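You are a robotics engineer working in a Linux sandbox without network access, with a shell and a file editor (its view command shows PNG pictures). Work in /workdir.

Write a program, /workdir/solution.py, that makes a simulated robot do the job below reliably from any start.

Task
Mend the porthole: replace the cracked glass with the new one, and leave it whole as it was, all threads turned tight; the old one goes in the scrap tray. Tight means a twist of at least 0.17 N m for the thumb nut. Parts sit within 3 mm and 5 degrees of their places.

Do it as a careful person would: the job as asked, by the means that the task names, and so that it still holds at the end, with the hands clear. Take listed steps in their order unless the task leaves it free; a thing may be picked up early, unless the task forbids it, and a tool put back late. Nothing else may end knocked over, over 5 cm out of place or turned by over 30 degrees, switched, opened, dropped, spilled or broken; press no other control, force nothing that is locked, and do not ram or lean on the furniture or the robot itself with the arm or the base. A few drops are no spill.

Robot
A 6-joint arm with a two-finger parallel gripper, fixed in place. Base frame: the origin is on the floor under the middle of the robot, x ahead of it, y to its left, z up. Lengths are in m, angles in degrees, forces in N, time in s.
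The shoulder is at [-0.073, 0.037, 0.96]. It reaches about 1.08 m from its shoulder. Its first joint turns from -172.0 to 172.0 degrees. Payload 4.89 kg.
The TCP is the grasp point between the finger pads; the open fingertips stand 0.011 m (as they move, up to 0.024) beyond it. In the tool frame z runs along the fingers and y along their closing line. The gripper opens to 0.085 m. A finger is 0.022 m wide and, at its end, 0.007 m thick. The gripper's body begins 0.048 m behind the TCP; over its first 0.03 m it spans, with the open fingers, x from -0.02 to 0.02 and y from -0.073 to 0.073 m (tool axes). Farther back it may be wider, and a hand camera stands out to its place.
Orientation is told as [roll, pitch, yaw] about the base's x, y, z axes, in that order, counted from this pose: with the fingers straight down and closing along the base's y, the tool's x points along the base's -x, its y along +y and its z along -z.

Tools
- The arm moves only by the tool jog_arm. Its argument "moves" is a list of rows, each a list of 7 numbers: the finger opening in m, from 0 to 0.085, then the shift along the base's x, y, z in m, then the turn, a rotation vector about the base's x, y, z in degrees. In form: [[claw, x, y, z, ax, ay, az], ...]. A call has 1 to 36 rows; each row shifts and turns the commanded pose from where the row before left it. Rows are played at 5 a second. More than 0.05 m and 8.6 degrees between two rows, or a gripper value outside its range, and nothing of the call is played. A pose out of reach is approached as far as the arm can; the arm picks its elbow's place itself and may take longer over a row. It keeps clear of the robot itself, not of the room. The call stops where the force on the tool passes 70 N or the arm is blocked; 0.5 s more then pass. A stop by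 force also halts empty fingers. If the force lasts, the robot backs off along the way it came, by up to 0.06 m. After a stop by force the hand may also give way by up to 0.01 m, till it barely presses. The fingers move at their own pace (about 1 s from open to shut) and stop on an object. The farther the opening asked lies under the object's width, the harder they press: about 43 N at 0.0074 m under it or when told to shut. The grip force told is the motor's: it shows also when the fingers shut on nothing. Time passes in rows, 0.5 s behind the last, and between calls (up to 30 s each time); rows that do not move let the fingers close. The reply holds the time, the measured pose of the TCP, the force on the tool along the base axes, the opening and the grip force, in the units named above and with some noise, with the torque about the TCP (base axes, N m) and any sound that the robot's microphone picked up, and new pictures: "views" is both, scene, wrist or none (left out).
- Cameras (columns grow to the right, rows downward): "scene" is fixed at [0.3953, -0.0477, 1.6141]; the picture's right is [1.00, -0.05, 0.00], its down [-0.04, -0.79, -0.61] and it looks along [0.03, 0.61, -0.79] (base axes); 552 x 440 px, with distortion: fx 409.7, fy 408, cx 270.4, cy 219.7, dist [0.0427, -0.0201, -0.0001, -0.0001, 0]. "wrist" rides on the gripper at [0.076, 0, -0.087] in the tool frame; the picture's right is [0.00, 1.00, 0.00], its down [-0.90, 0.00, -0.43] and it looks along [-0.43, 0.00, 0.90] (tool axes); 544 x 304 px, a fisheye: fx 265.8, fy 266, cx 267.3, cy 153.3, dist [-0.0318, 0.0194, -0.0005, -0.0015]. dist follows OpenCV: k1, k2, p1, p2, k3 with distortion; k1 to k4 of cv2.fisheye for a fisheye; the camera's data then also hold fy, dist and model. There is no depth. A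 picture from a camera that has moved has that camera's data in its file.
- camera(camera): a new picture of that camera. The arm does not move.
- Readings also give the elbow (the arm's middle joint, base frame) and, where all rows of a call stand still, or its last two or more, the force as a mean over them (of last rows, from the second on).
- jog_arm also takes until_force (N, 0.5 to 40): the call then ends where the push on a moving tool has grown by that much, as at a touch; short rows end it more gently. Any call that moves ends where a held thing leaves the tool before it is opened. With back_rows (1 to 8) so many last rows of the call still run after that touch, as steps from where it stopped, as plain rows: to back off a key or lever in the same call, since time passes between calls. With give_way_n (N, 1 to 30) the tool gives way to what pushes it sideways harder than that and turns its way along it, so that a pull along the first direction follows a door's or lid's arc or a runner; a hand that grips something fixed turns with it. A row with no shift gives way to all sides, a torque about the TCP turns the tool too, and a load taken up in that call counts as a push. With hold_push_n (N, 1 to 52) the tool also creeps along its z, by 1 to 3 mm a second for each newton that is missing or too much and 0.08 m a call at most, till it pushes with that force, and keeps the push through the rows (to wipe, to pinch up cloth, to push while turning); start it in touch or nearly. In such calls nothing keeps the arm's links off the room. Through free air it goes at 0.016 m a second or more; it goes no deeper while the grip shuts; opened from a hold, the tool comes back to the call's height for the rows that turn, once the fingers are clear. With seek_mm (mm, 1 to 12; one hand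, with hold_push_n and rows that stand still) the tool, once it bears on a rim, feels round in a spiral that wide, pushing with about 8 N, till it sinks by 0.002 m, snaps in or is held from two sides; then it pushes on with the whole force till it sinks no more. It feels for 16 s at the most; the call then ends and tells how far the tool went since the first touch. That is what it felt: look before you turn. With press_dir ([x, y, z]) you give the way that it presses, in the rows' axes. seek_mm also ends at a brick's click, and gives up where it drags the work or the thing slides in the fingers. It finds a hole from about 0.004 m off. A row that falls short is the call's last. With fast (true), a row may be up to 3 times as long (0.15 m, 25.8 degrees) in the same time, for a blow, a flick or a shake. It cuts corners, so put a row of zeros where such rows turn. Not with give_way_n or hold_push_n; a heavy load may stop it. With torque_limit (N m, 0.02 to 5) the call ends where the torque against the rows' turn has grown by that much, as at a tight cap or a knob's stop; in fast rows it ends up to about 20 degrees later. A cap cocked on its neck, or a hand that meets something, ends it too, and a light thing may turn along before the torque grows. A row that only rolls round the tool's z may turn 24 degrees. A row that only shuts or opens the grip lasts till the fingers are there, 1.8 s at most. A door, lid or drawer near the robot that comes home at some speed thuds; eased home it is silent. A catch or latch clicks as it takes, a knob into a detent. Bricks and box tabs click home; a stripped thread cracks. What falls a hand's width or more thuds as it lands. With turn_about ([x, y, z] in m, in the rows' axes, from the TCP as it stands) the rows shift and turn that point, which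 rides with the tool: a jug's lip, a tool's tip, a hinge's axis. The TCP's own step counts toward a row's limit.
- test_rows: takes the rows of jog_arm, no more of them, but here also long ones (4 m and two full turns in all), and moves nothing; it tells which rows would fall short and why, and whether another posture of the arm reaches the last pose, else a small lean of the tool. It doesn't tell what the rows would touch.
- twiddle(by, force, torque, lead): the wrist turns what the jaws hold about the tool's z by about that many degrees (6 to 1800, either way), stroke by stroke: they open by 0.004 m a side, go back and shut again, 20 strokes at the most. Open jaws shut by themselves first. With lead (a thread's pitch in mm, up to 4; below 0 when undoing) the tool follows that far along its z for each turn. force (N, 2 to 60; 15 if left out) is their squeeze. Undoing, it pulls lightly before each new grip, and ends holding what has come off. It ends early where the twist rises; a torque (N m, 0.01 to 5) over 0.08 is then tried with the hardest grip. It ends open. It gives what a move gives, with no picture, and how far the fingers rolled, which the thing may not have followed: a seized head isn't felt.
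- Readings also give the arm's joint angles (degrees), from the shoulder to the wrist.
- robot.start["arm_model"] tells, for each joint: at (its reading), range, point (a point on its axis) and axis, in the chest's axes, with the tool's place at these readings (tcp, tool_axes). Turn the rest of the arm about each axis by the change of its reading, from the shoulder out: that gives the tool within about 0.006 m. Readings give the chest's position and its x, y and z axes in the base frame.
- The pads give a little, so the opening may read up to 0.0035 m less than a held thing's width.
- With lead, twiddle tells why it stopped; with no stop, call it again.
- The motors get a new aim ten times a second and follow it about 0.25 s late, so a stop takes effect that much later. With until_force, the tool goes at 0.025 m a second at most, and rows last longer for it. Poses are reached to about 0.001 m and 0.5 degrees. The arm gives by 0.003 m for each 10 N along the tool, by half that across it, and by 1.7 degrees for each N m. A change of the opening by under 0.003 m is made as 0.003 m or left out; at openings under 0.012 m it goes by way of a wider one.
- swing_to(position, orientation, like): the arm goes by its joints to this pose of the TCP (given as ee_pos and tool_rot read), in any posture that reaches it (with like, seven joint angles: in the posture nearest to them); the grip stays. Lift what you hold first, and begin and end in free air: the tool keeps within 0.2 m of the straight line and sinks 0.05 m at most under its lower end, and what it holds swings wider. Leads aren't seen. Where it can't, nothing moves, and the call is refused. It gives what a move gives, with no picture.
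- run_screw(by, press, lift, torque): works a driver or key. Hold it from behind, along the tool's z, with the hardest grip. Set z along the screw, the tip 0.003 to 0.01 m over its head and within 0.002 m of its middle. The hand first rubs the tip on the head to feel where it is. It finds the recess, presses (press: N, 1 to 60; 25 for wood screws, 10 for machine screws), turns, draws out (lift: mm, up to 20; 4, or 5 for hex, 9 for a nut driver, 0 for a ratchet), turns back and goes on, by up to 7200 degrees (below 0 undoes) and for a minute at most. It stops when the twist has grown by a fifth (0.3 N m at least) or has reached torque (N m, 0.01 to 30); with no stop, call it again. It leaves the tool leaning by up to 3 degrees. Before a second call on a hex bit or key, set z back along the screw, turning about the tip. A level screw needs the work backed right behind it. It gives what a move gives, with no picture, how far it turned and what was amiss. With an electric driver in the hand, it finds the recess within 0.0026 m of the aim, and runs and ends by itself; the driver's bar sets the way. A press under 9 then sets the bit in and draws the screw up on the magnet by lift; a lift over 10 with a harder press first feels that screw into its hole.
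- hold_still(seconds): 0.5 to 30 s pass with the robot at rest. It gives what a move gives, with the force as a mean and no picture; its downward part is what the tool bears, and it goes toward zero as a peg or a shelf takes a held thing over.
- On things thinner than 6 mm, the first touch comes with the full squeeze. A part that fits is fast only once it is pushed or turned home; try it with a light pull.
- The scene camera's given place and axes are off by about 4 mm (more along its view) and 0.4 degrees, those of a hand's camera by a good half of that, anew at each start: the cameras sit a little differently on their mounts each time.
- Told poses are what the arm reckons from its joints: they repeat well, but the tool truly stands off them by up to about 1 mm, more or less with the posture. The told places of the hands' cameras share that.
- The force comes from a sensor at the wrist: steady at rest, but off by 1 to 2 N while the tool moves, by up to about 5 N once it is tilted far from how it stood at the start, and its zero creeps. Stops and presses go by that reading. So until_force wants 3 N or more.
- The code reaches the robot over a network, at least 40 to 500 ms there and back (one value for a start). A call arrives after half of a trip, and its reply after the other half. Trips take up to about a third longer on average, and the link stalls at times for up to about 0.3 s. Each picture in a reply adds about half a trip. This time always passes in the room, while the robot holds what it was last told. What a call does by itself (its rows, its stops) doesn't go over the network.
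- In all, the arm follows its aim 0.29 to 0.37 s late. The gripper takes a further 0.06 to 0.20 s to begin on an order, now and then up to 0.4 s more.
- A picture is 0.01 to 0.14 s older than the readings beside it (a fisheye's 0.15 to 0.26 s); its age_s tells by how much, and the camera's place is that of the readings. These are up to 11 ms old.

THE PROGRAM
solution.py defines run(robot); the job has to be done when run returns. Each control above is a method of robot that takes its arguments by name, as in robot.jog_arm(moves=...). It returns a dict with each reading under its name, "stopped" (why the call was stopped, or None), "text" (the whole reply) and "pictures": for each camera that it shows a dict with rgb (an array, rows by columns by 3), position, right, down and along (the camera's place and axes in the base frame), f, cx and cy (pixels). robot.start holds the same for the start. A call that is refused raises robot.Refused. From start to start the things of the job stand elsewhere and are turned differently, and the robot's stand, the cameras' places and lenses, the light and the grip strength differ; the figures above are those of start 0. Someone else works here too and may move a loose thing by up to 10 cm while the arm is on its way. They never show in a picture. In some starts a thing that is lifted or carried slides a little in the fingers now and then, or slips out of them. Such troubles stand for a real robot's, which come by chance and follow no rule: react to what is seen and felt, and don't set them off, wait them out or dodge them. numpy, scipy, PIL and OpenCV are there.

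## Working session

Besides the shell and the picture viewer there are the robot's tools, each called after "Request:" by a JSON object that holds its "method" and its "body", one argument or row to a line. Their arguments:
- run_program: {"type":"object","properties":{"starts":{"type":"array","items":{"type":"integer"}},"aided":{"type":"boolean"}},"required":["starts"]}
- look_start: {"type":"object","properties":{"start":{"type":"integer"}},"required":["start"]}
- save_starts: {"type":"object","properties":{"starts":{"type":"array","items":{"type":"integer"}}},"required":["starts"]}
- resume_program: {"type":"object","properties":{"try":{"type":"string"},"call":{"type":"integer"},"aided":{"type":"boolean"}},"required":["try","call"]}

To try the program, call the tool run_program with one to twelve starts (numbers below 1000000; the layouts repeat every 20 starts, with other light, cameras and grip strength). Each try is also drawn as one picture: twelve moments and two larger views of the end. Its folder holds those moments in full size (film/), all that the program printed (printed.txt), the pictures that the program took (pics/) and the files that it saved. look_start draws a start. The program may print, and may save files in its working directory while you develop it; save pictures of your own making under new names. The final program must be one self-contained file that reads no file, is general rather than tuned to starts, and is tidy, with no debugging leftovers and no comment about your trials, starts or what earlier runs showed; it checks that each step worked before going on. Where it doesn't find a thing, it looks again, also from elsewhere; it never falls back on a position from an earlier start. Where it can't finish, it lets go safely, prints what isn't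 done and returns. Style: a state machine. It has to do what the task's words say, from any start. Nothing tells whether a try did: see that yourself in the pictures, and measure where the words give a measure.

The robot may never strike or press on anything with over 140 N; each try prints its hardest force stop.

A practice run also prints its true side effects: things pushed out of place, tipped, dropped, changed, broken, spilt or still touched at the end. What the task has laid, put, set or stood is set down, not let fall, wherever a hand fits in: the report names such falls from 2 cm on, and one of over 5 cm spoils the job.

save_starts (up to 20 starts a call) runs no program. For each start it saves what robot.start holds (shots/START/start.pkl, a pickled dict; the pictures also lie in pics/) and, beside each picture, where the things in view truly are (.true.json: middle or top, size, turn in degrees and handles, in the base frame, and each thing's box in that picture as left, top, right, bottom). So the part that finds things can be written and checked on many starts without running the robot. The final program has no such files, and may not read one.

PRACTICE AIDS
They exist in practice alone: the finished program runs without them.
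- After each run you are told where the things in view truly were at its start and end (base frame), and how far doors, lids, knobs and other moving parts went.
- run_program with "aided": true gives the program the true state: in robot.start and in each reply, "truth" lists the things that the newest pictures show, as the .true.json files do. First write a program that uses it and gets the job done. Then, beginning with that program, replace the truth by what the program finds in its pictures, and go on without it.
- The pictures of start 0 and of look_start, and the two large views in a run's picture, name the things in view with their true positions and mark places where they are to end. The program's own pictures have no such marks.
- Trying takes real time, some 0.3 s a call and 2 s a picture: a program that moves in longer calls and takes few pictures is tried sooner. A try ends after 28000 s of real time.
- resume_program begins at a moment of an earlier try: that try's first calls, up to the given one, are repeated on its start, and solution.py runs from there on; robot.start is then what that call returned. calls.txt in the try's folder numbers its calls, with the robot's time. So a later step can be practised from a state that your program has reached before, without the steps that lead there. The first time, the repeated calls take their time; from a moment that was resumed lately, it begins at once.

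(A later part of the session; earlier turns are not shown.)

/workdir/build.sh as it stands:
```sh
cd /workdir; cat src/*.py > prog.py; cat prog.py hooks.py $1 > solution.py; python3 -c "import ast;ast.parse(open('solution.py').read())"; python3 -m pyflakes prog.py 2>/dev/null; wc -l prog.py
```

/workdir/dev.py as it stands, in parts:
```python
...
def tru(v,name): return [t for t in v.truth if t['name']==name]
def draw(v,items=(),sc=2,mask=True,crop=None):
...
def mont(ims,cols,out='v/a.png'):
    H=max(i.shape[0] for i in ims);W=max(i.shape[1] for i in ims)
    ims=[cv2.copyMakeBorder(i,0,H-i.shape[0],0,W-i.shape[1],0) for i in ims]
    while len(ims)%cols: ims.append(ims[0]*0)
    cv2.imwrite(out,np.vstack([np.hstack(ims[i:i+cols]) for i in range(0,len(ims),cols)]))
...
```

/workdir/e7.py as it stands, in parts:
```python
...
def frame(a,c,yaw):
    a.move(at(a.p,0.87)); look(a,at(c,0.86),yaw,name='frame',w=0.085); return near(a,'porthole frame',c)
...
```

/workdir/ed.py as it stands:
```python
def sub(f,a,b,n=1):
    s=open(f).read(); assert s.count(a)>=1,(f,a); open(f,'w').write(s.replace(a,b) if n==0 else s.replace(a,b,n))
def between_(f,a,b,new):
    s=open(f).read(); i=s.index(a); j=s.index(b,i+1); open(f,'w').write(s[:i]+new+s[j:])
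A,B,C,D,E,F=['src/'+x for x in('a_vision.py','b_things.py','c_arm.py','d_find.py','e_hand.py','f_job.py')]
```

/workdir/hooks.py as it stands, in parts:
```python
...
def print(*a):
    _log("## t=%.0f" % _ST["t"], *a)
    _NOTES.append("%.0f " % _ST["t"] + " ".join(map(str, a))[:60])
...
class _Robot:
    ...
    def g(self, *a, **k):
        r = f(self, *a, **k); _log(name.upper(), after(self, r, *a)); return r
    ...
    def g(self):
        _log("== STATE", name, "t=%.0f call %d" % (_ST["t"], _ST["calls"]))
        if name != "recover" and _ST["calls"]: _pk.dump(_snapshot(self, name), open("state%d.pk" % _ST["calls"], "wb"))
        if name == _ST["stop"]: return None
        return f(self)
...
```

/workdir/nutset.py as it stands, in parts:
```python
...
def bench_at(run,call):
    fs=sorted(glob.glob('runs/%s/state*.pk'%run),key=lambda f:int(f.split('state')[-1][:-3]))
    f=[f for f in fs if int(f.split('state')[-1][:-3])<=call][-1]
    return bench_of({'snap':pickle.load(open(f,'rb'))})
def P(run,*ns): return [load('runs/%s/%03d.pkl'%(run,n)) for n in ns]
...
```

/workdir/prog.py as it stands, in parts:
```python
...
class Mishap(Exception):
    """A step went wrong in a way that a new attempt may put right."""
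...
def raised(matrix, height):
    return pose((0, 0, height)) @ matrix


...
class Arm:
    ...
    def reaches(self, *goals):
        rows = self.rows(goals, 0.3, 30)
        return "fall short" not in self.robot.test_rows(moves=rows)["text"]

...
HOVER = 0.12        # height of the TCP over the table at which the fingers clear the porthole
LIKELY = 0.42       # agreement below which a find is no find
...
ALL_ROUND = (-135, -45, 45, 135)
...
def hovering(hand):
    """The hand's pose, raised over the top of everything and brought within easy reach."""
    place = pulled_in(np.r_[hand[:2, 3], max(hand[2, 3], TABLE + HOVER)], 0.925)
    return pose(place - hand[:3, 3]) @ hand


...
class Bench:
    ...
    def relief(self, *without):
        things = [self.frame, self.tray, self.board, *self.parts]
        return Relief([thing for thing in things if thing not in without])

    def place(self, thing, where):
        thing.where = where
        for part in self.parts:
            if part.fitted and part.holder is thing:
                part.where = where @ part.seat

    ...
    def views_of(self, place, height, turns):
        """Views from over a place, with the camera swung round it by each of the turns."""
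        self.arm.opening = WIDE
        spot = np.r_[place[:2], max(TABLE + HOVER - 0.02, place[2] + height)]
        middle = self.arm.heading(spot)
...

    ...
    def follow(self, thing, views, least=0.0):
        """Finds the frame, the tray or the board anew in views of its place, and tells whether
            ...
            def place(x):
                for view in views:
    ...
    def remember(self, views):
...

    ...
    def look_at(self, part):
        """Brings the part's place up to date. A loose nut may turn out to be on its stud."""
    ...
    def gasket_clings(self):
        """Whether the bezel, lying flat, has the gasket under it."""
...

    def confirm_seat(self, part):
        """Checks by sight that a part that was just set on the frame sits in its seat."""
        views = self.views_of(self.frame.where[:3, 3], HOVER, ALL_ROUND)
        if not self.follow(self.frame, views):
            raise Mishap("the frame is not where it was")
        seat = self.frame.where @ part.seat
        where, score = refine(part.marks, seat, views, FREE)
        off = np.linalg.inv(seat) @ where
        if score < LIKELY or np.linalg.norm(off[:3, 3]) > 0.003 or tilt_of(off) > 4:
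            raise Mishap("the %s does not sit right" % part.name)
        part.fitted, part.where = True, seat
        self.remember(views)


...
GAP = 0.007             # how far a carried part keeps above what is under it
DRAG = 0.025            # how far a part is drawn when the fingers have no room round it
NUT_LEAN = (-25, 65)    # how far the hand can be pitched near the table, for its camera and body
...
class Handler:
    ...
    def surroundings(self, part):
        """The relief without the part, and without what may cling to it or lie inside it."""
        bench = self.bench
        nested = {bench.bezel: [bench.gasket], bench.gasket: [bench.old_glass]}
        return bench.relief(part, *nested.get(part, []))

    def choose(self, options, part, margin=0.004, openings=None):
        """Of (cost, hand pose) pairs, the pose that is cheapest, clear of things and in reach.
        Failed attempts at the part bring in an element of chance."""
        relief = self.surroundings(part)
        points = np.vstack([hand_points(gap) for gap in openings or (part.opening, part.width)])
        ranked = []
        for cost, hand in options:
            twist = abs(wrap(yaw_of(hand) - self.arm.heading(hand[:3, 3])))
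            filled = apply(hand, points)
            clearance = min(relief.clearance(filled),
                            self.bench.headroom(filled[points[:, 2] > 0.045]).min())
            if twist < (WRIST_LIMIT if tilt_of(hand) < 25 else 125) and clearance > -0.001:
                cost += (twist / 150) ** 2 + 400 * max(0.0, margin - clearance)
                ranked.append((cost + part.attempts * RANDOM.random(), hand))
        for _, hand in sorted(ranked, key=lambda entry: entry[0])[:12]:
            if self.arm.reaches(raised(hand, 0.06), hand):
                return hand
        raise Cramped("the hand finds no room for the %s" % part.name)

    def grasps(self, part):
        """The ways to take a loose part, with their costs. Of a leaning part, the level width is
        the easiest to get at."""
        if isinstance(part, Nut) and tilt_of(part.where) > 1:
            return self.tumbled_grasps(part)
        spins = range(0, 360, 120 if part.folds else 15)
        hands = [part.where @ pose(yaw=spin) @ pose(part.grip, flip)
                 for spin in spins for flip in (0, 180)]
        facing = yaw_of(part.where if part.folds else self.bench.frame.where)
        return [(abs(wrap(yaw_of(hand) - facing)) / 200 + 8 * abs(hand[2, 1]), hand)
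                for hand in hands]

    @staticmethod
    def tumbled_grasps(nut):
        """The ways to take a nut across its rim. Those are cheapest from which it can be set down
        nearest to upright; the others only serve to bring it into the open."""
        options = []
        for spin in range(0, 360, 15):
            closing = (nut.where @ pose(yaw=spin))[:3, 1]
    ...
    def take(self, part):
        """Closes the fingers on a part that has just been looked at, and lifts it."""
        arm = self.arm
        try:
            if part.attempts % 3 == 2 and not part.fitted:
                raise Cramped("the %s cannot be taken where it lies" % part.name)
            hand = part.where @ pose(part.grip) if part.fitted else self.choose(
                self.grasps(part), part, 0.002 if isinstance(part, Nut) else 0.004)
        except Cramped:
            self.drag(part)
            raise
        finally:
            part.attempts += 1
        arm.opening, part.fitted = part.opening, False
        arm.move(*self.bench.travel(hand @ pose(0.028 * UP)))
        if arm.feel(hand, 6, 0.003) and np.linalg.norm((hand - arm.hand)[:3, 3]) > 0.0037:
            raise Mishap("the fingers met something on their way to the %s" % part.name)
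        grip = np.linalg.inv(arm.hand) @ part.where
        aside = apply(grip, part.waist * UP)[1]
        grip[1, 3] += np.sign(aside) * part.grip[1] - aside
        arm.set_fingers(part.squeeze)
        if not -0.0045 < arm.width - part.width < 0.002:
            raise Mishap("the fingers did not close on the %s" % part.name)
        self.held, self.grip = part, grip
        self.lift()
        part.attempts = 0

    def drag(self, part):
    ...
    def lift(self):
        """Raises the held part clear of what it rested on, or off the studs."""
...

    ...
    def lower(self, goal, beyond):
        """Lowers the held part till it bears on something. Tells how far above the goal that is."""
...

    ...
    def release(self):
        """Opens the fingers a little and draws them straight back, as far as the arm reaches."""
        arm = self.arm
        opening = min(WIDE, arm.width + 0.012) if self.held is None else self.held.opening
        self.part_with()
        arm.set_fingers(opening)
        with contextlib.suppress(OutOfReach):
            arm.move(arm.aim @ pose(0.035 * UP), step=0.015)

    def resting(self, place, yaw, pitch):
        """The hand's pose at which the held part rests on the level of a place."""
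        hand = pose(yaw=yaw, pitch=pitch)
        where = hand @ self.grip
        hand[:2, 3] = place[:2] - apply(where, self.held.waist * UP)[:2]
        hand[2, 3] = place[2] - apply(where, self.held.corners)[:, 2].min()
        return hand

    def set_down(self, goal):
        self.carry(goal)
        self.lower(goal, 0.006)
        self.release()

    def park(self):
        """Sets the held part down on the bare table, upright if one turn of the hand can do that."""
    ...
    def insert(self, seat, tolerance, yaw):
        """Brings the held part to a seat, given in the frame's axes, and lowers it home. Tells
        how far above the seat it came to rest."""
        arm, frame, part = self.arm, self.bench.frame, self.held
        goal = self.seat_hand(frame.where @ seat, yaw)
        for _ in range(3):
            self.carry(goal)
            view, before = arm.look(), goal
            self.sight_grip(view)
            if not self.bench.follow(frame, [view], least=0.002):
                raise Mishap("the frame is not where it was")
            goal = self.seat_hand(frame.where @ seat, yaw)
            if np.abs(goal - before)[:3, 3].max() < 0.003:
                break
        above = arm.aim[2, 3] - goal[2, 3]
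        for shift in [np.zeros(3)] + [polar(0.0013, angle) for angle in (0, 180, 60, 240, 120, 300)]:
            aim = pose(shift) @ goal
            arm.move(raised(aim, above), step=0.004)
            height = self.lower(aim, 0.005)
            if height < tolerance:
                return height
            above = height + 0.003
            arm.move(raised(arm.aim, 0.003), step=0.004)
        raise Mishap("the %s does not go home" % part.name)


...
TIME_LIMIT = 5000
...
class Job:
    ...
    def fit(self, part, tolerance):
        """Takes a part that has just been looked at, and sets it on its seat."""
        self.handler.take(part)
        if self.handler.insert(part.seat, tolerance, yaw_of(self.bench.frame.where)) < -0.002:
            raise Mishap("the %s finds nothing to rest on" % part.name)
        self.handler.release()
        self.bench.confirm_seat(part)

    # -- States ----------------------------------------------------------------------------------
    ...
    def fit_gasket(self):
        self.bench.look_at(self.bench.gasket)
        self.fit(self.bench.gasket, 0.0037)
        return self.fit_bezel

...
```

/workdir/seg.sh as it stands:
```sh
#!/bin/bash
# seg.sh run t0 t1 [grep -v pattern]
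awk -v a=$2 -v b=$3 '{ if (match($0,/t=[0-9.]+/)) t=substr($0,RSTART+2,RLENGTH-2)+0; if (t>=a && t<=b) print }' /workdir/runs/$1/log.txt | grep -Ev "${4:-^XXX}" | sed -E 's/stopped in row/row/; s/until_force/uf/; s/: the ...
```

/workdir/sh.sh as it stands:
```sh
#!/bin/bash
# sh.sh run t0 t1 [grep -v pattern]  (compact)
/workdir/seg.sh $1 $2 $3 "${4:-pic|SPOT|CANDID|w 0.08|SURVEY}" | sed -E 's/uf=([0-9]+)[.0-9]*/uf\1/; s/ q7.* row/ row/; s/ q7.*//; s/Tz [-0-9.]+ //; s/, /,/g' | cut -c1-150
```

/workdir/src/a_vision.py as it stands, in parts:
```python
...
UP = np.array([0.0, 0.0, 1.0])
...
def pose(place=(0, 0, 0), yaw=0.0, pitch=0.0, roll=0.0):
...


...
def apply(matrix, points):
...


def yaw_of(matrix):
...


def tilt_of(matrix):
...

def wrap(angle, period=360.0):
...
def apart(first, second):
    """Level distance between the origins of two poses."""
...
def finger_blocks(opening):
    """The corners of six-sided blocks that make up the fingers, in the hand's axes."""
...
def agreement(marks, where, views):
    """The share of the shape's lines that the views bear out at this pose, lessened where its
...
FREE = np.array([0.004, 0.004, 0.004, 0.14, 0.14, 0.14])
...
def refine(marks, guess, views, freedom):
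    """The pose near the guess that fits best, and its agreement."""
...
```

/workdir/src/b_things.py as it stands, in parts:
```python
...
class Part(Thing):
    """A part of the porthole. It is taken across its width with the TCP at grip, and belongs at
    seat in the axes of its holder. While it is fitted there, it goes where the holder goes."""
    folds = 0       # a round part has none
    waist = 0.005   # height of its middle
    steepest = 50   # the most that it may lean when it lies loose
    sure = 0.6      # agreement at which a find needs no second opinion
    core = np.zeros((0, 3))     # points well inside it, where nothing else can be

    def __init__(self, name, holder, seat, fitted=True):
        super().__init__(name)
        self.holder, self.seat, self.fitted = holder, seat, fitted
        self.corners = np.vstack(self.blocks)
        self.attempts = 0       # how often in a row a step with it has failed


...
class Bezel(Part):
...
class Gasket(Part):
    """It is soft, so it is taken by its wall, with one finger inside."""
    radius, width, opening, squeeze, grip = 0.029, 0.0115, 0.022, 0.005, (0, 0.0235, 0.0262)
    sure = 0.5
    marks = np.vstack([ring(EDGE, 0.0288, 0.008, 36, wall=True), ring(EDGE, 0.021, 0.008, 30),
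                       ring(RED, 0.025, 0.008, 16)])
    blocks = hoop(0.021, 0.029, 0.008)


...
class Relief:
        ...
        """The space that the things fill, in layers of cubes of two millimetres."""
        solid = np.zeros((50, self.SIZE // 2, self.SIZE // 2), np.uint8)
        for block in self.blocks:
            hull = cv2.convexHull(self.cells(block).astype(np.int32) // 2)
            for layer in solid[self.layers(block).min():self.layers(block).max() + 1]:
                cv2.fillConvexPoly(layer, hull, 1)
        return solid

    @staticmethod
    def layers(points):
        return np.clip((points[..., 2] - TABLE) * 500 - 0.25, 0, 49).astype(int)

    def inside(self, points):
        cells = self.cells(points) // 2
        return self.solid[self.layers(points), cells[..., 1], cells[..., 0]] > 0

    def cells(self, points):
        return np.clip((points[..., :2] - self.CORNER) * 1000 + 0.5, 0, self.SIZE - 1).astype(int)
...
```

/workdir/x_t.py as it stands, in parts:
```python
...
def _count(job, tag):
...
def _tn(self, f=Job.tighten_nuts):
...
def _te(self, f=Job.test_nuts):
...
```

```bash
cd /workdir && cat > t1.py <<'EOF'
from nutset import *
for run,call,ns in (('028_start419',234,(70,71,72,73)),('028_start402',301,(116,117,118,119)),('028_start406',273,(74,75,76,77))):
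    b=bench_at(run,call); vs=P(run,*ns); b.follow(b.frame,vs); g=b.gasket
    seat=b.frame.where@g.seat
    for fr in (FREE,FREE*(1,1,1,1e-3,1e-3,1),FREE*(.3,.3,.1,.1,.1,1)):
        w,s=refine(g.marks,seat,vs,fr); off=np.linalg.inv(seat)@w
        print(run,'%.2f'%agreement(g.marks,seat,vs),np.round(1000*off[:3,3],1),'%.1f %.2f'%(tilt_of(off),s))
    if run=='028_start419': ims=[draw(v,[(g.marks,seat)] if i%2 else [],mask=False,sc=3,crop=(seat[:3,3],60)) for i,v in enumerate(vs)]
    print(tru(vs[0],'porthole gasket'))
mont(ims,4)
EOF
python3 t1.py; grep -n "^FREE\|^GRIPPED\|^LEVEL\|^UPRIGHT" src/a_vision.py
```

```text
028_start419 0.45 [0.4 0.2 0. ] 4.4 0.52
028_start419 0.45 [0.3 0.4 0. ] 0.0 0.46
028_start419 0.45 [0.3 0.3 0.1] 0.7 0.48
[{'name': 'porthole gasket', 'centre': [0.512, 0.457, 0.783], 'size': [0.058, 0.058, 0.008], 'yaw': -55.0, 'tilt': 0, 'foot_top_z': [0.779, 0.787]}]
028_start402 0.60 [-0.2  0.   0.3] 2.5 0.63
028_start402 0.60 [-0.  -0.1  0.4] 0.0 0.60
028_start402 0.60 [-0.1 -0.1  0.2] 0.3 0.61
[{'name': 'porthole gasket', 'centre': [0.573, 0.47, 0.783], 'size': [0.058, 0.058, 0.008], 'yaw': -97.0, 'tilt': 0, 'foot_top_z': [0.779, 0.787]}]
028_start406 0.35 [-0.1  0.7  2.3] 1.1 0.55
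028_start406 0.35 [-0.1  0.7  2.3] 0.0 0.55
028_start406 0.35 [-1.4  0.7  0.1] 0.3 0.53
[{'name': 'porthole gasket', 'centre': [0.566, 0.465, 0.785], 'size': [0.058, 0.058, 0.008], 'yaw': -64.0, 'tilt': 3, 'foot_top_z': [0.779, 0.791]}]
391:FREE = np.array([0.004, 0.004, 0.004, 0.14, 0.14, 0.14])
392:LEVEL = np.array([0.004, 0.004, 1e-5, 1e-4, 1e-4, 0.06])
393:UPRIGHT = np.array([0.004, 0.004, 0.008, 1e-4, 1e-4, 0.06])
394:GRIPPED = np.array([0.003, 0.0006, 0.003, 0.015, 0.10, 0.04])
```

View /workdir/v/a.png

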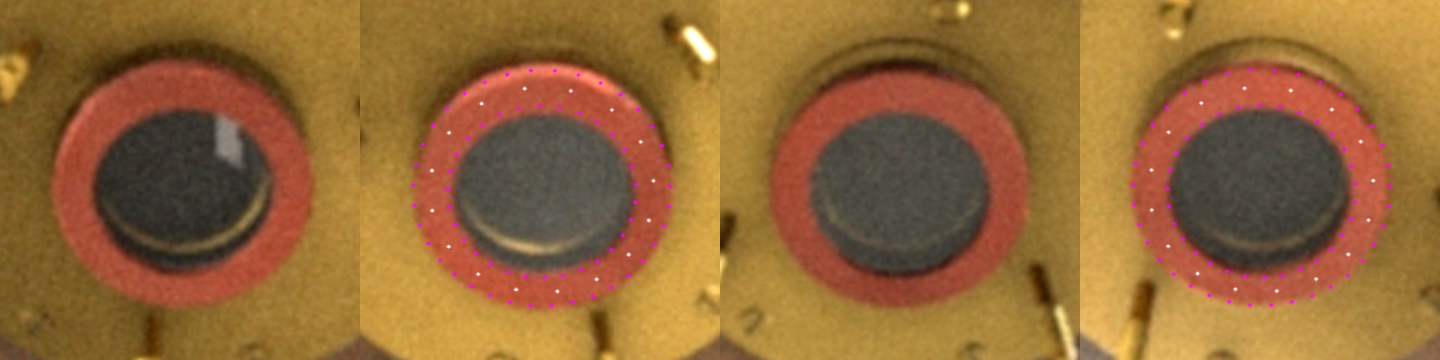

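```bash
cd /workdir && ./sh.sh 028_start405 220 330 "pic|SPOT|SURVEY|CANDID|STATE rec" | head -42; ./sh.sh 028_start419 1500 1640 "pic|SPOT|SURVEY|  c[0-9]|CANDID|STATE rec" | head -20
```

```text
  c63 t=220.5 n=14 uf7 [0.4474,0.5685,0.7978] [0.2,0.1,127.2] F [-0.3,-0.7,0.0] w 0.0324 0.0
DROP second nut 12 21 [447.3 568.4 766.8 y127.2 t0.2]
## t=220 remove nuts: let fall on purpose
  c64 t=221.9 n=1  [0.4482,0.5693,0.7979] [0.2,0.1,127.2] F [0.1,0.1,0.1] w 0.0445 0.2
  c65 t=223.2 n=3  [0.4475,0.5685,0.8329] [0.1,0.1,127.2] F [0.2,0.6,-0.5] w 0.0445 0.1
  c66 t=227.8 n=19  [0.4719,0.4753,0.86] [0.1,-0.2,-0.5] F [-0.2,0.8,0.0] w 0.0852 0.0
== STATE remove_nuts t=228 call 66
  c67 t=229.8 n=5  [0.4473,0.5691,0.8672] [-0.2,-0.2,-6.9] F [0.3,-0.2,-0.2] w 0.0852 0.1
  c68 t=233.7 n=15  [0.4471,0.5687,0.8671] [0.1,-0.2,93.3] F [0.2,0.2,0.0] w 0.0852 0.0
LOCATE second nut [448.5 562.4 753.2 y90.3 t88.2] err [0.5,-0.6,0.4] tilt 90
CHOOSE [448.4 588.4 763.0 y90.3 t60.0]
  c71 t=238.2 n=12  [0.4474,0.6056,0.8601] [-0.1,52.7,90.4] F [1.2,1.8,2.9] w 0.0364 0.0
## t=238 remove nuts: a move fell short: out of reach
  c72 t=239.4 n=1  [0.4474,0.6053,0.86] [0.0,52.7,90.4] F [1.0,1.9,2.9] w 0.0484 0.1
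  c73 t=240.3 n=3  [0.4463,0.6059,0.8623] [-0.1,52.7,90.4] F [0.9,2.1,2.4] w 0.0484 0.0
  c74 t=245.5 n=22  [0.472,0.4749,0.8595] [-0.1,-0.1,-0.3] F [0.0,0.3,0.3] w 0.0852 0.0
== STATE remove_nuts t=246 call 74
  c75 t=247.9 n=7  [0.4488,0.5628,0.8528] [0.1,-0.3,-6.8] F [0.0,-0.3,0.2] w 0.0852 0.1
  c76 t=252.2 n=17  [0.4487,0.5627,0.8536] [0.1,-0.1,93.3] F [-0.3,0.4,0.6] w 0.0852 0.1
LOCATE second nut [448.1 562.0 753.6 y90.5 t87.3] err [0.0,-1.0,1.0] tilt 90
CHOOSE [447.9 588.0 763.6 y90.5 t60.0]
  c78 t=256.7 n=13  [0.4469,0.6051,0.8598] [-0.3,52.9,90.8] F [1.4,2.2,2.6] w 0.0356 0.0
## t=257 remove nuts: a move fell short: out of reach
  c79 t=258.0 n=1  [0.4469,0.6048,0.8594] [0.2,53.2,91.2] F [1.1,1.8,2.3] w 0.0476 0.0
  c80 t=259.0 n=3  [0.4459,0.6052,0.8604] [0.2,53.2,91.2] F [1.1,1.6,2.4] w 0.0476 0.1
  c81 t=264.1 n=22  [0.4724,0.4751,0.8604] [-0.1,-0.4,-0.6] F [0.3,0.7,0.1] w 0.0852 0.1
== STATE remove_nuts t=264 call 81
  c82 t=266.4 n=6  [0.4484,0.5631,0.8538] [0.2,-0.3,-7.0] F [0.3,0.1,0.0] w 0.0852 0.0
  c83 t=270.7 n=17  [0.4484,0.5626,0.8541] [0.2,-0.2,93.2] F [0.0,0.0,0.5] w 0.0852 0.0
LOCATE second nut [448.2 562.2 753.0 y90.4 t87.9] err [0.1,-0.8,0.3] tilt 90
CHOOSE [449.4 575.0 789.0 y40.0 t0.0]
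  c85 t=275.1 n=10  [0.4492,0.5748,0.8012] [0.0,-0.1,40.2] F [0.4,0.3,0.4] w 0.0 34.3
  c86 t=279.5 n=19 uf4 [0.449,0.575,0.7871] [0.0,-0.1,40.2] F [0.1,0.2,0.0] w 0.0 33.6 row 19
  c87 t=282.1 n=9 uf7 [0.4576,0.5983,0.7868] [0.0,-0.1,40.2] F [-0.2,0.0,-0.6] w 0.0 33.9
  c88 t=283.1 n=1  [0.4577,0.5983,0.807] [0.0,-0.1,40.2] F [0.7,-0.4,-0.4] w 0.0 33.4
DRAG second nut
## t=283 remove nuts: the second nut cannot be taken where it lies
  c89 t=284.4 n=1  [0.4577,0.5983,0.8069] [0.0,-0.1,40.2] F [0.4,-0.3,-0.4] w 0.012 0.1
  c90 t=285.8 n=3  [0.4577,0.5988,0.8419] [0.0,-0.2,40.2] F [0.4,0.1,-0.5] w 0.012 0.1
  c91 t=288.3 n=9  [0.4716,0.4748,0.8597] [0.1,0.2,-0.8] F [0.1,0.3,0.1] w 0.0852 0.1
== STATE remove_nuts t=288 call 91
  c92 t=290.8 n=7  [0.4483,0.5622,0.8528] [-0.1,0.2,-7.2] F [0.2,-0.2,0.3] w 0.0852 0.0
## t=1500 fit nuts: let fall on purpose
== STATE fit_nuts t=1506 call 529
LOCATE first nut [635.8 465.9 753.9 y0.0 t180.0] err [-4.2,1.9,-0.1] tilt 0
CHOOSE [630.4 462.8 767.6 y30.0 t15.0]
## t=1529 fit nuts: the fingers did not close on the first nut
== STATE fit_nuts t=1534 call 540
CHANGES 
LOCATE first nut [717.3 493.8 754.1 y0.0 t180.0] err [77.3,29.8,0.1] tilt 0
CHOOSE [711.0 493.8 767.7 y0.0 t15.0]
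CHOOSE [691.9 455.6 763.3 y100.0 t65.0]
LOWER first nut -1.2
== STATE fit_nuts t=1607 call 561
LOCATE first nut [697.1 445.3 752.5 y-80.4 t90.4] err [0.3,0.4,-0.6] tilt 90
CHOOSE [699.5 431.1 770.7 y99.6 t15.0]
## t=1628 fit nuts: the hand finds no room for the first nut
== STATE fit_nuts t=1639 call 573
```

```bash
cd /workdir && ./sh.sh 028_start419 1490 1580 "SURVEY|  c[0-9]|STATE rec" | cut -c1-150 | tr '\n' '|' | sed -E 's/\|  pic /,p/g' | tr '|' '\n' | head -30; ./sh.sh 028_start409 300 330 "SURVEY|  c[0-9]|STATE rec" | cut -c1-150 | tr '\n' '|' | sed -E 's/\|  pic /,p/g' | tr '|' '\n' | head -30
```

```text
DROP first nut 13 27 [595.5 464.1 791.3 y92.8 t0.1]
## t=1500 fit nuts: let fall on purpose,p192
SPOT frame r=0.01 [511.9 458.1 740.0 y8.1 t0.0] 0.71 err [-0.1,0.1,0.5] tilt 0
== STATE fit_nuts t=1506 call 529,p193,p194
CANDIDATES first nut r=0.04 [636.4 466.0 752.5 y99.8 t180.0] 0.80 [635.4 464.5 738.1 y6.5 t0.0] 0.61 [635.2 464.5 738.0 y101.8 t0.0] 0.60,p195,p196
CANDIDATES first nut r=0.02 [635.8 465.9 753.9 y-37.7 t180.0] 0.78 [635.5 466.1 739.3 y-97.9 t0.0] 0.66 [635.6 465.9 739.7 y32.5 t0.0] 0.66
LOCATE first nut [635.8 465.9 753.9 y0.0 t180.0] err [-4.2,1.9,-0.1] tilt 0
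CHOOSE [630.4 462.8 767.6 y30.0 t15.0]
## t=1529 fit nuts: the fingers did not close on the first nut,p197
SPOT frame r=0.01 [511.6 458.3 740.0 y8.0 t0.0] 0.73 err [-0.4,0.3,0.5] tilt 0
== STATE fit_nuts t=1534 call 540,p198,p199
CANDIDATES first nut r=0.04 [593.1 451.3 782.9 y-35.0 t83.9] -0.00 [590.0 463.4 776.8 y-154.4 t78.6] -0.00 [590.4 463.1 779.9 y-41.8 t103.5] -0.00,p200,p201,p202,p203
CHANGES 
CANDIDATES first nut r=0.11 [516.1 477.8 797.3 y-84.4 t88.2] -0.00 [519.0 491.9 797.7 y-121.4 t95.9] -0.00 [520.8 496.3 798.3 y-119.1 t94.2] -0.00,p204,p205,p206
CANDIDATES first nut r=0.17 [716.6 493.8 754.1 y-161.6 t180.0] 0.75 [716.5 493.8 754.2 y-162.7 t180.0] 0.75 [716.4 493.7 754.7 y-172.3 t180.0] 0.75,p207
DROP third nut 15 21 [516.1 438.2 767.5 y100.8 t0.3]
## t=303 remove nuts: let fall on purpose,p21
SPOT frame r=0.01 [622.6 470.7 740.0 y-10.2 t0.0] 0.77 err [-0.4,-0.3,0.5] tilt 0
== STATE remove_nuts t=309 call 93,p22,p23
CANDIDATES third nut r=0.04 [496.8 442.2 755.1 y-158.3 t180.0] 0.87 [496.8 442.2 755.1 y-161.6 t180.0] 0.87 [497.5 441.6 737.5 y25.7 t0.0] 0.72
LOCATE third nut [496.8 442.2 755.1 y0.0 t180.0] err [-14.2,-75.8,1.1] tilt 0
CHOOSE [491.4 439.1 768.8 y30.0 t15.0]
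## t=324 remove nuts: the fingers did not close on the third nut,p24
SPOT frame r=0.01 [622.2 470.6 740.0 y-10.2 t0.0] 0.78 err [-0.8,-0.4,0.5] tilt 0
== STATE remove_nuts t=329 call 102
```

```bash
cd /workdir && cat > t1.py <<'EOF'
from nutset import *
a=P('028_start419',195,196,198); b=P('028_start409',22,23,25)
for v in a+b: print([(t['centre'],t['tilt']) for t in tru(v,'thumb nut')])
mont([draw(v,mask=False,sc=3,crop=((0.636,0.466,0.75),60)) for v in a]+[draw(v,mask=False,sc=3,crop=((0.497,0.442,0.75),60)) for v in b],3)
EOF
python3 t1.py; ./sh.sh 028_start419 1519 1530 "XXX" | grep "  c"; ./sh.sh 028_start409 316 325 "XXX" | grep "  c"
```

```text
[]
[]
[]
[]
[]
[([0.751, 0.456, 0.747], 0), ([0.511, 0.518, 0.747], 0), ([0.46, 0.389, 0.747], 180)]
  c533 t=1519.9 n=17  [0.6361,0.4663,0.8524] [-0.2,0.0,-21.9] F [-0.3,0.6,1.3] w 0.0851 0.0
  c535 t=1524.5 n=12  [0.6241,0.4587,0.7948] [0.3,-15.0,29.9] F [0.0,-0.2,0.6] w 0.0356 0.0
  c536 t=1527.3 n=10 uf6 [0.6301,0.4628,0.7678] [0.3,-15.0,29.9] F [0.0,-0.5,0.8] w 0.0356 0.1
  c537 t=1528.6 n=1  [0.63,0.4628,0.7678] [0.0,-15.1,30.0] F [0.2,-0.7,0.4] w 0.0155 0.0
  c538 t=1530.0 n=1  [0.63,0.4628,0.7678] [0.0,-15.1,30.0] F [0.2,-0.5,0.9] w 0.0277 0.1
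  c97 t=319.8 n=11  [0.4852,0.4354,0.7963] [0.1,-14.8,30.2] F [-0.3,-0.1,-0.7] w 0.0365 0.0
  c98 t=322.5 n=10 uf6 [0.4917,0.4393,0.7686] [0.1,-14.8,29.7] F [-0.2,-0.7,-1.1] w 0.0365 0.1
  c99 t=323.9 n=1  [0.4917,0.4393,0.7686] [0.1,-14.8,29.7] F [0.1,-0.9,-1.0] w 0.0165 0.1
  c100 t=325.0 n=1  [0.4917,0.4393,0.7686] [0.1,-14.8,29.7] F [0.2,-0.9,-1.0] w 0.0285 0.1
```

View /workdir/v/a.png

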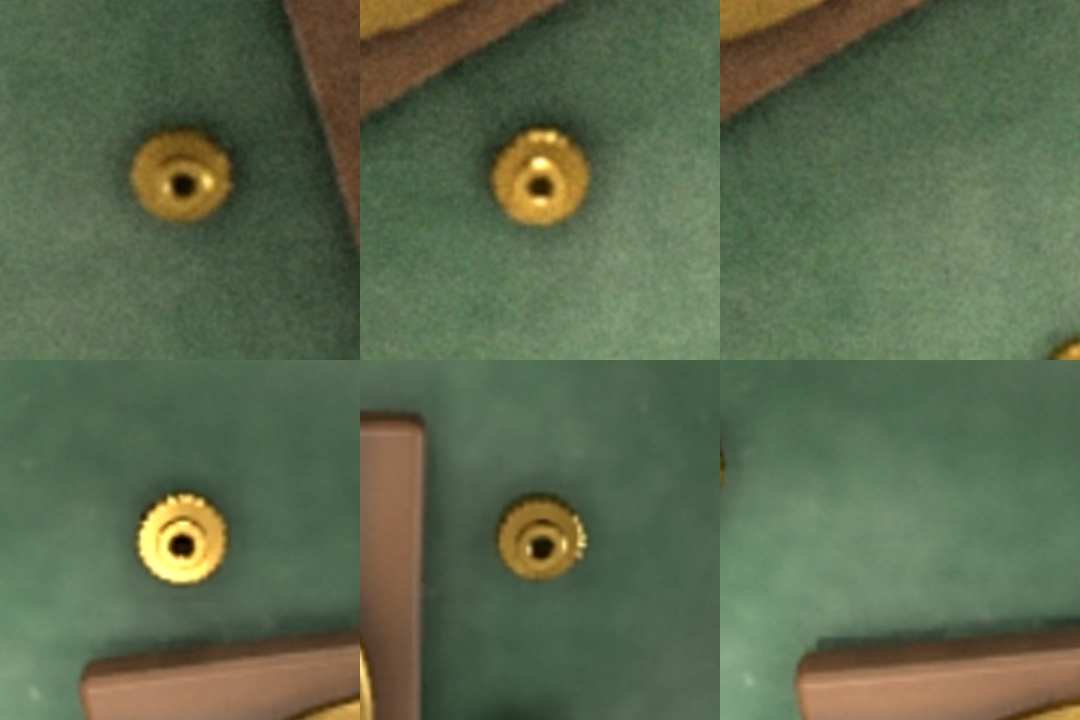

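```bash
cd /workdir && cat > ed2.py <<'EOF'
from ed import *
between_(E,'''    def resting(''','''    def set_down(''','''    def resting(self, place, yaw, pitch):
        """The hand's pose at which the held part, or else a fingertip, rests on the level of a place."""
        part, hand = self.held, pose(yaw=yaw, pitch=pitch)
        where = hand @ self.grip
        fingers = apply(hand, np.vstack(finger_blocks(part.width)))
        hand[:2, 3] = place[:2] - apply(where, part.waist * UP)[:2]
        hand[2, 3] = place[2] - min(apply(where, part.corners)[:, 2].min(), fingers[:, 2].min())
        return hand

''')
sub(E,'''        self.lift()
        part.attempts = 0
''','''        self.lift()
''')
sub(E,'''        self.lower(goal, 0.006)
        self.release()
''','''        self.lower(goal, 0.006)
        self.held.attempts = 0
        self.release()
''')
sub(E,'''            if height < tolerance:
                return height
''','''            if height < tolerance:
                part.attempts = 0
                return height
''')
sub(E,'''            if self.arm.reaches(raised(hand, 0.06), hand):''','''            if self.arm.reaches(hovering(hand @ pose(BACK_OFF * UP)), hand):''')
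sub(E,'''hand @ pose(0.028 * UP)))''','''hand @ pose(BACK_OFF * UP)))''')
sub(E,'''arm.aim @ pose(0.035 * UP), step''','''arm.aim @ pose(BACK_OFF * UP), step''')
sub(E,'''DRAG = 0.025 ''','''BACK_OFF = 0.032        # from how far the fingers come straight at a part, and how far they draw back
DRAG = 0.025 ''')
between_(E,'''        """The relief without the part, and''','''    def choose(''','''        """The relief without the part, and without what may cling to it."""
        return self.bench.relief(part, self.bench.gasket if part is self.bench.bezel else None)

''')
between_(E,'''        spins = range(0, 360, 120''','''    @staticmethod
    def tumbled''','''        facing = yaw_of(part.where if part.folds else self.bench.frame.where)
        options = []
        for spin in range(0, 360, 120 if part.folds else 15):
            for flip in (0, 180):
                hand = part.where @ pose(yaw=spin) @ pose(part.grip, flip)
                cost = abs(wrap(yaw_of(hand) - facing)) / 200 + 8 * abs(hand[2, 1])
                options += [(cost, hand), (cost + 3, hand @ pose(0.003 * UP))]
        return options

''')
between_(D,'''    def confirm_seat(''','''        part.fitted, part.where = True''','''    def sits_right(self, part):
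        """Checks by sight whether a part sits in its seat on the frame, and notes it if so."""
        views = self.views_of(self.frame.where[:3, 3], HOVER, ALL_ROUND)
        if not self.follow(self.frame, views):
            raise Mishap("the frame is not where it was")
        seat = self.frame.where @ part.seat
        where, score = refine(part.marks, seat, views, FREE)
        off = np.linalg.inv(seat) @ where
        if (score < min(LIKELY, part.sure - 0.15) or np.linalg.norm(off[:3, 3]) > 0.003
                or tilt_of(off) > part.askew):
            return False
''')
sub(D,'''        part.fitted, part.where = True, seat
        self.remember(views)''','''        part.fitted, part.where = True, seat
        self.remember(views)
        return True''')
sub(B,'''    sure = 0.6      # agreement''','''    askew = 4       # the most that it may seem to lean in its seat
    sure = 0.6      # agreement''')
sub(B,'''    """It is soft, so it is taken by its wall, with one finger inside."""''','''    """It is soft, so it is taken by its wall, with one finger inside. The bezel presses it home."""''')
sub(B,'''    sure = 0.5
''','''    askew, sure = 8, 0.5
''')
sub(F,'''        self.bench.confirm_seat(part)
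''','''        if not self.bench.sits_right(part):
            raise Mishap("the %s does not sit right" % part.name)
''')
sub(F,'''        self.bench.look_at(self.bench.gasket)
        self.fit(self.bench.gasket, 0.0037)
''','''        bench, gasket = self.bench, self.bench.gasket
        bench.look_at(gasket)
        if apart(gasket.where, bench.frame.where @ gasket.seat) > 0.005 or not bench.sits_right(gasket):
            self.fit(gasket, 0.0037)
''')
EOF
python3 ed2.py; grep -n "def finger_blocks" -A12 src/a_vision.py; grep -n "def finger_reach" -A5 src/a_vision.py; grep -n "def apart" -A3 src/a_vision.py; bash build.sh x_run.py
```

```text
91:def finger_blocks(opening):
92-    """The corners of six-sided blocks that make up the fingers, in the hand's axes."""
93-    tip, inner = -finger_reach(opening), opening / 2
94-    sections = [((0.011, inner + 0.0005, inner + 0.007, tip),
95-                 (0.011, inner + 0.0005, inner + 0.007, tip + 0.038)),
96-                ((0.008, inner + 0.004, inner + 0.007, tip + 0.012),
97-                 (0.010, inner + 0.004, inner + 0.017, tip + 0.034)),
98-                ((0.014, inner + 0.001, inner + 0.024, tip + 0.037),
99-                 (0.016, inner / 2 + 0.008, inner + 0.026, tip + 0.068))]
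100-    return [np.vstack([box((-half, half), (side * near, side * far), (z,))
101-                       for half, near, far, z in ends]) for ends in sections for side in (1, -1)]
102-
103-
58:def finger_reach(opening):
59-    """How far the fingertips stand beyond the TCP."""
60-    return np.sqrt(0.0575 ** 2 - (opening / 2 - 0.0055) ** 2) - 0.033
61-
62-
63-# ---------------------------------------------------------------------------------------------
49:def apart(first, second):
50-    """Level distance between the origins of two poses."""
51-    return np.linalg.norm(first[:2, 3] - second[:2, 3])
52-
1860 prog.py
```

```bash
cd /workdir && cat > ed2.py <<'EOF'
from ed import *
between_(F,'''        if not bench.gasket.fitted and not bench.gasket_clings():''','''        return self.fit_guard''','''        if bench.gasket_clings():
            bench.gasket.where = raised(bench.bezel.where, -Bezel.belly)
        elif not bench.gasket.fitted:
            return self.fit_gasket
        bench.gasket.fitted = False
        self.fit(bench.bezel, 0.003)
        bench.gasket.fitted = True
''')
between_('x_t.py','def _tn(','def _te(','''def _tn(self, f=Job.tighten_nuts):
    r = f(self); _count(self, "stalled"); return r
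_tn.__name__ = "tighten_nuts"; Job.tighten_nuts = _tn
def _tr(self, f=Job.retighten_nuts):
    r = f(self); _count(self, "again"); return r
_tr.__name__ = "retighten_nuts"; Job.retighten_nuts = _tr
''')
EOF
python3 ed2.py; cat > x_d1.py <<'EOF'

_MOST = 1
def _CHANCE(part): return 0.2
_AGAIN = 1900; TIME_LIMIT = 3000
EOF
cat x_drop.py x_t.py x_d1.py > x_run.py; bash build.sh x_run.py
```

```text
1861 prog.py
```

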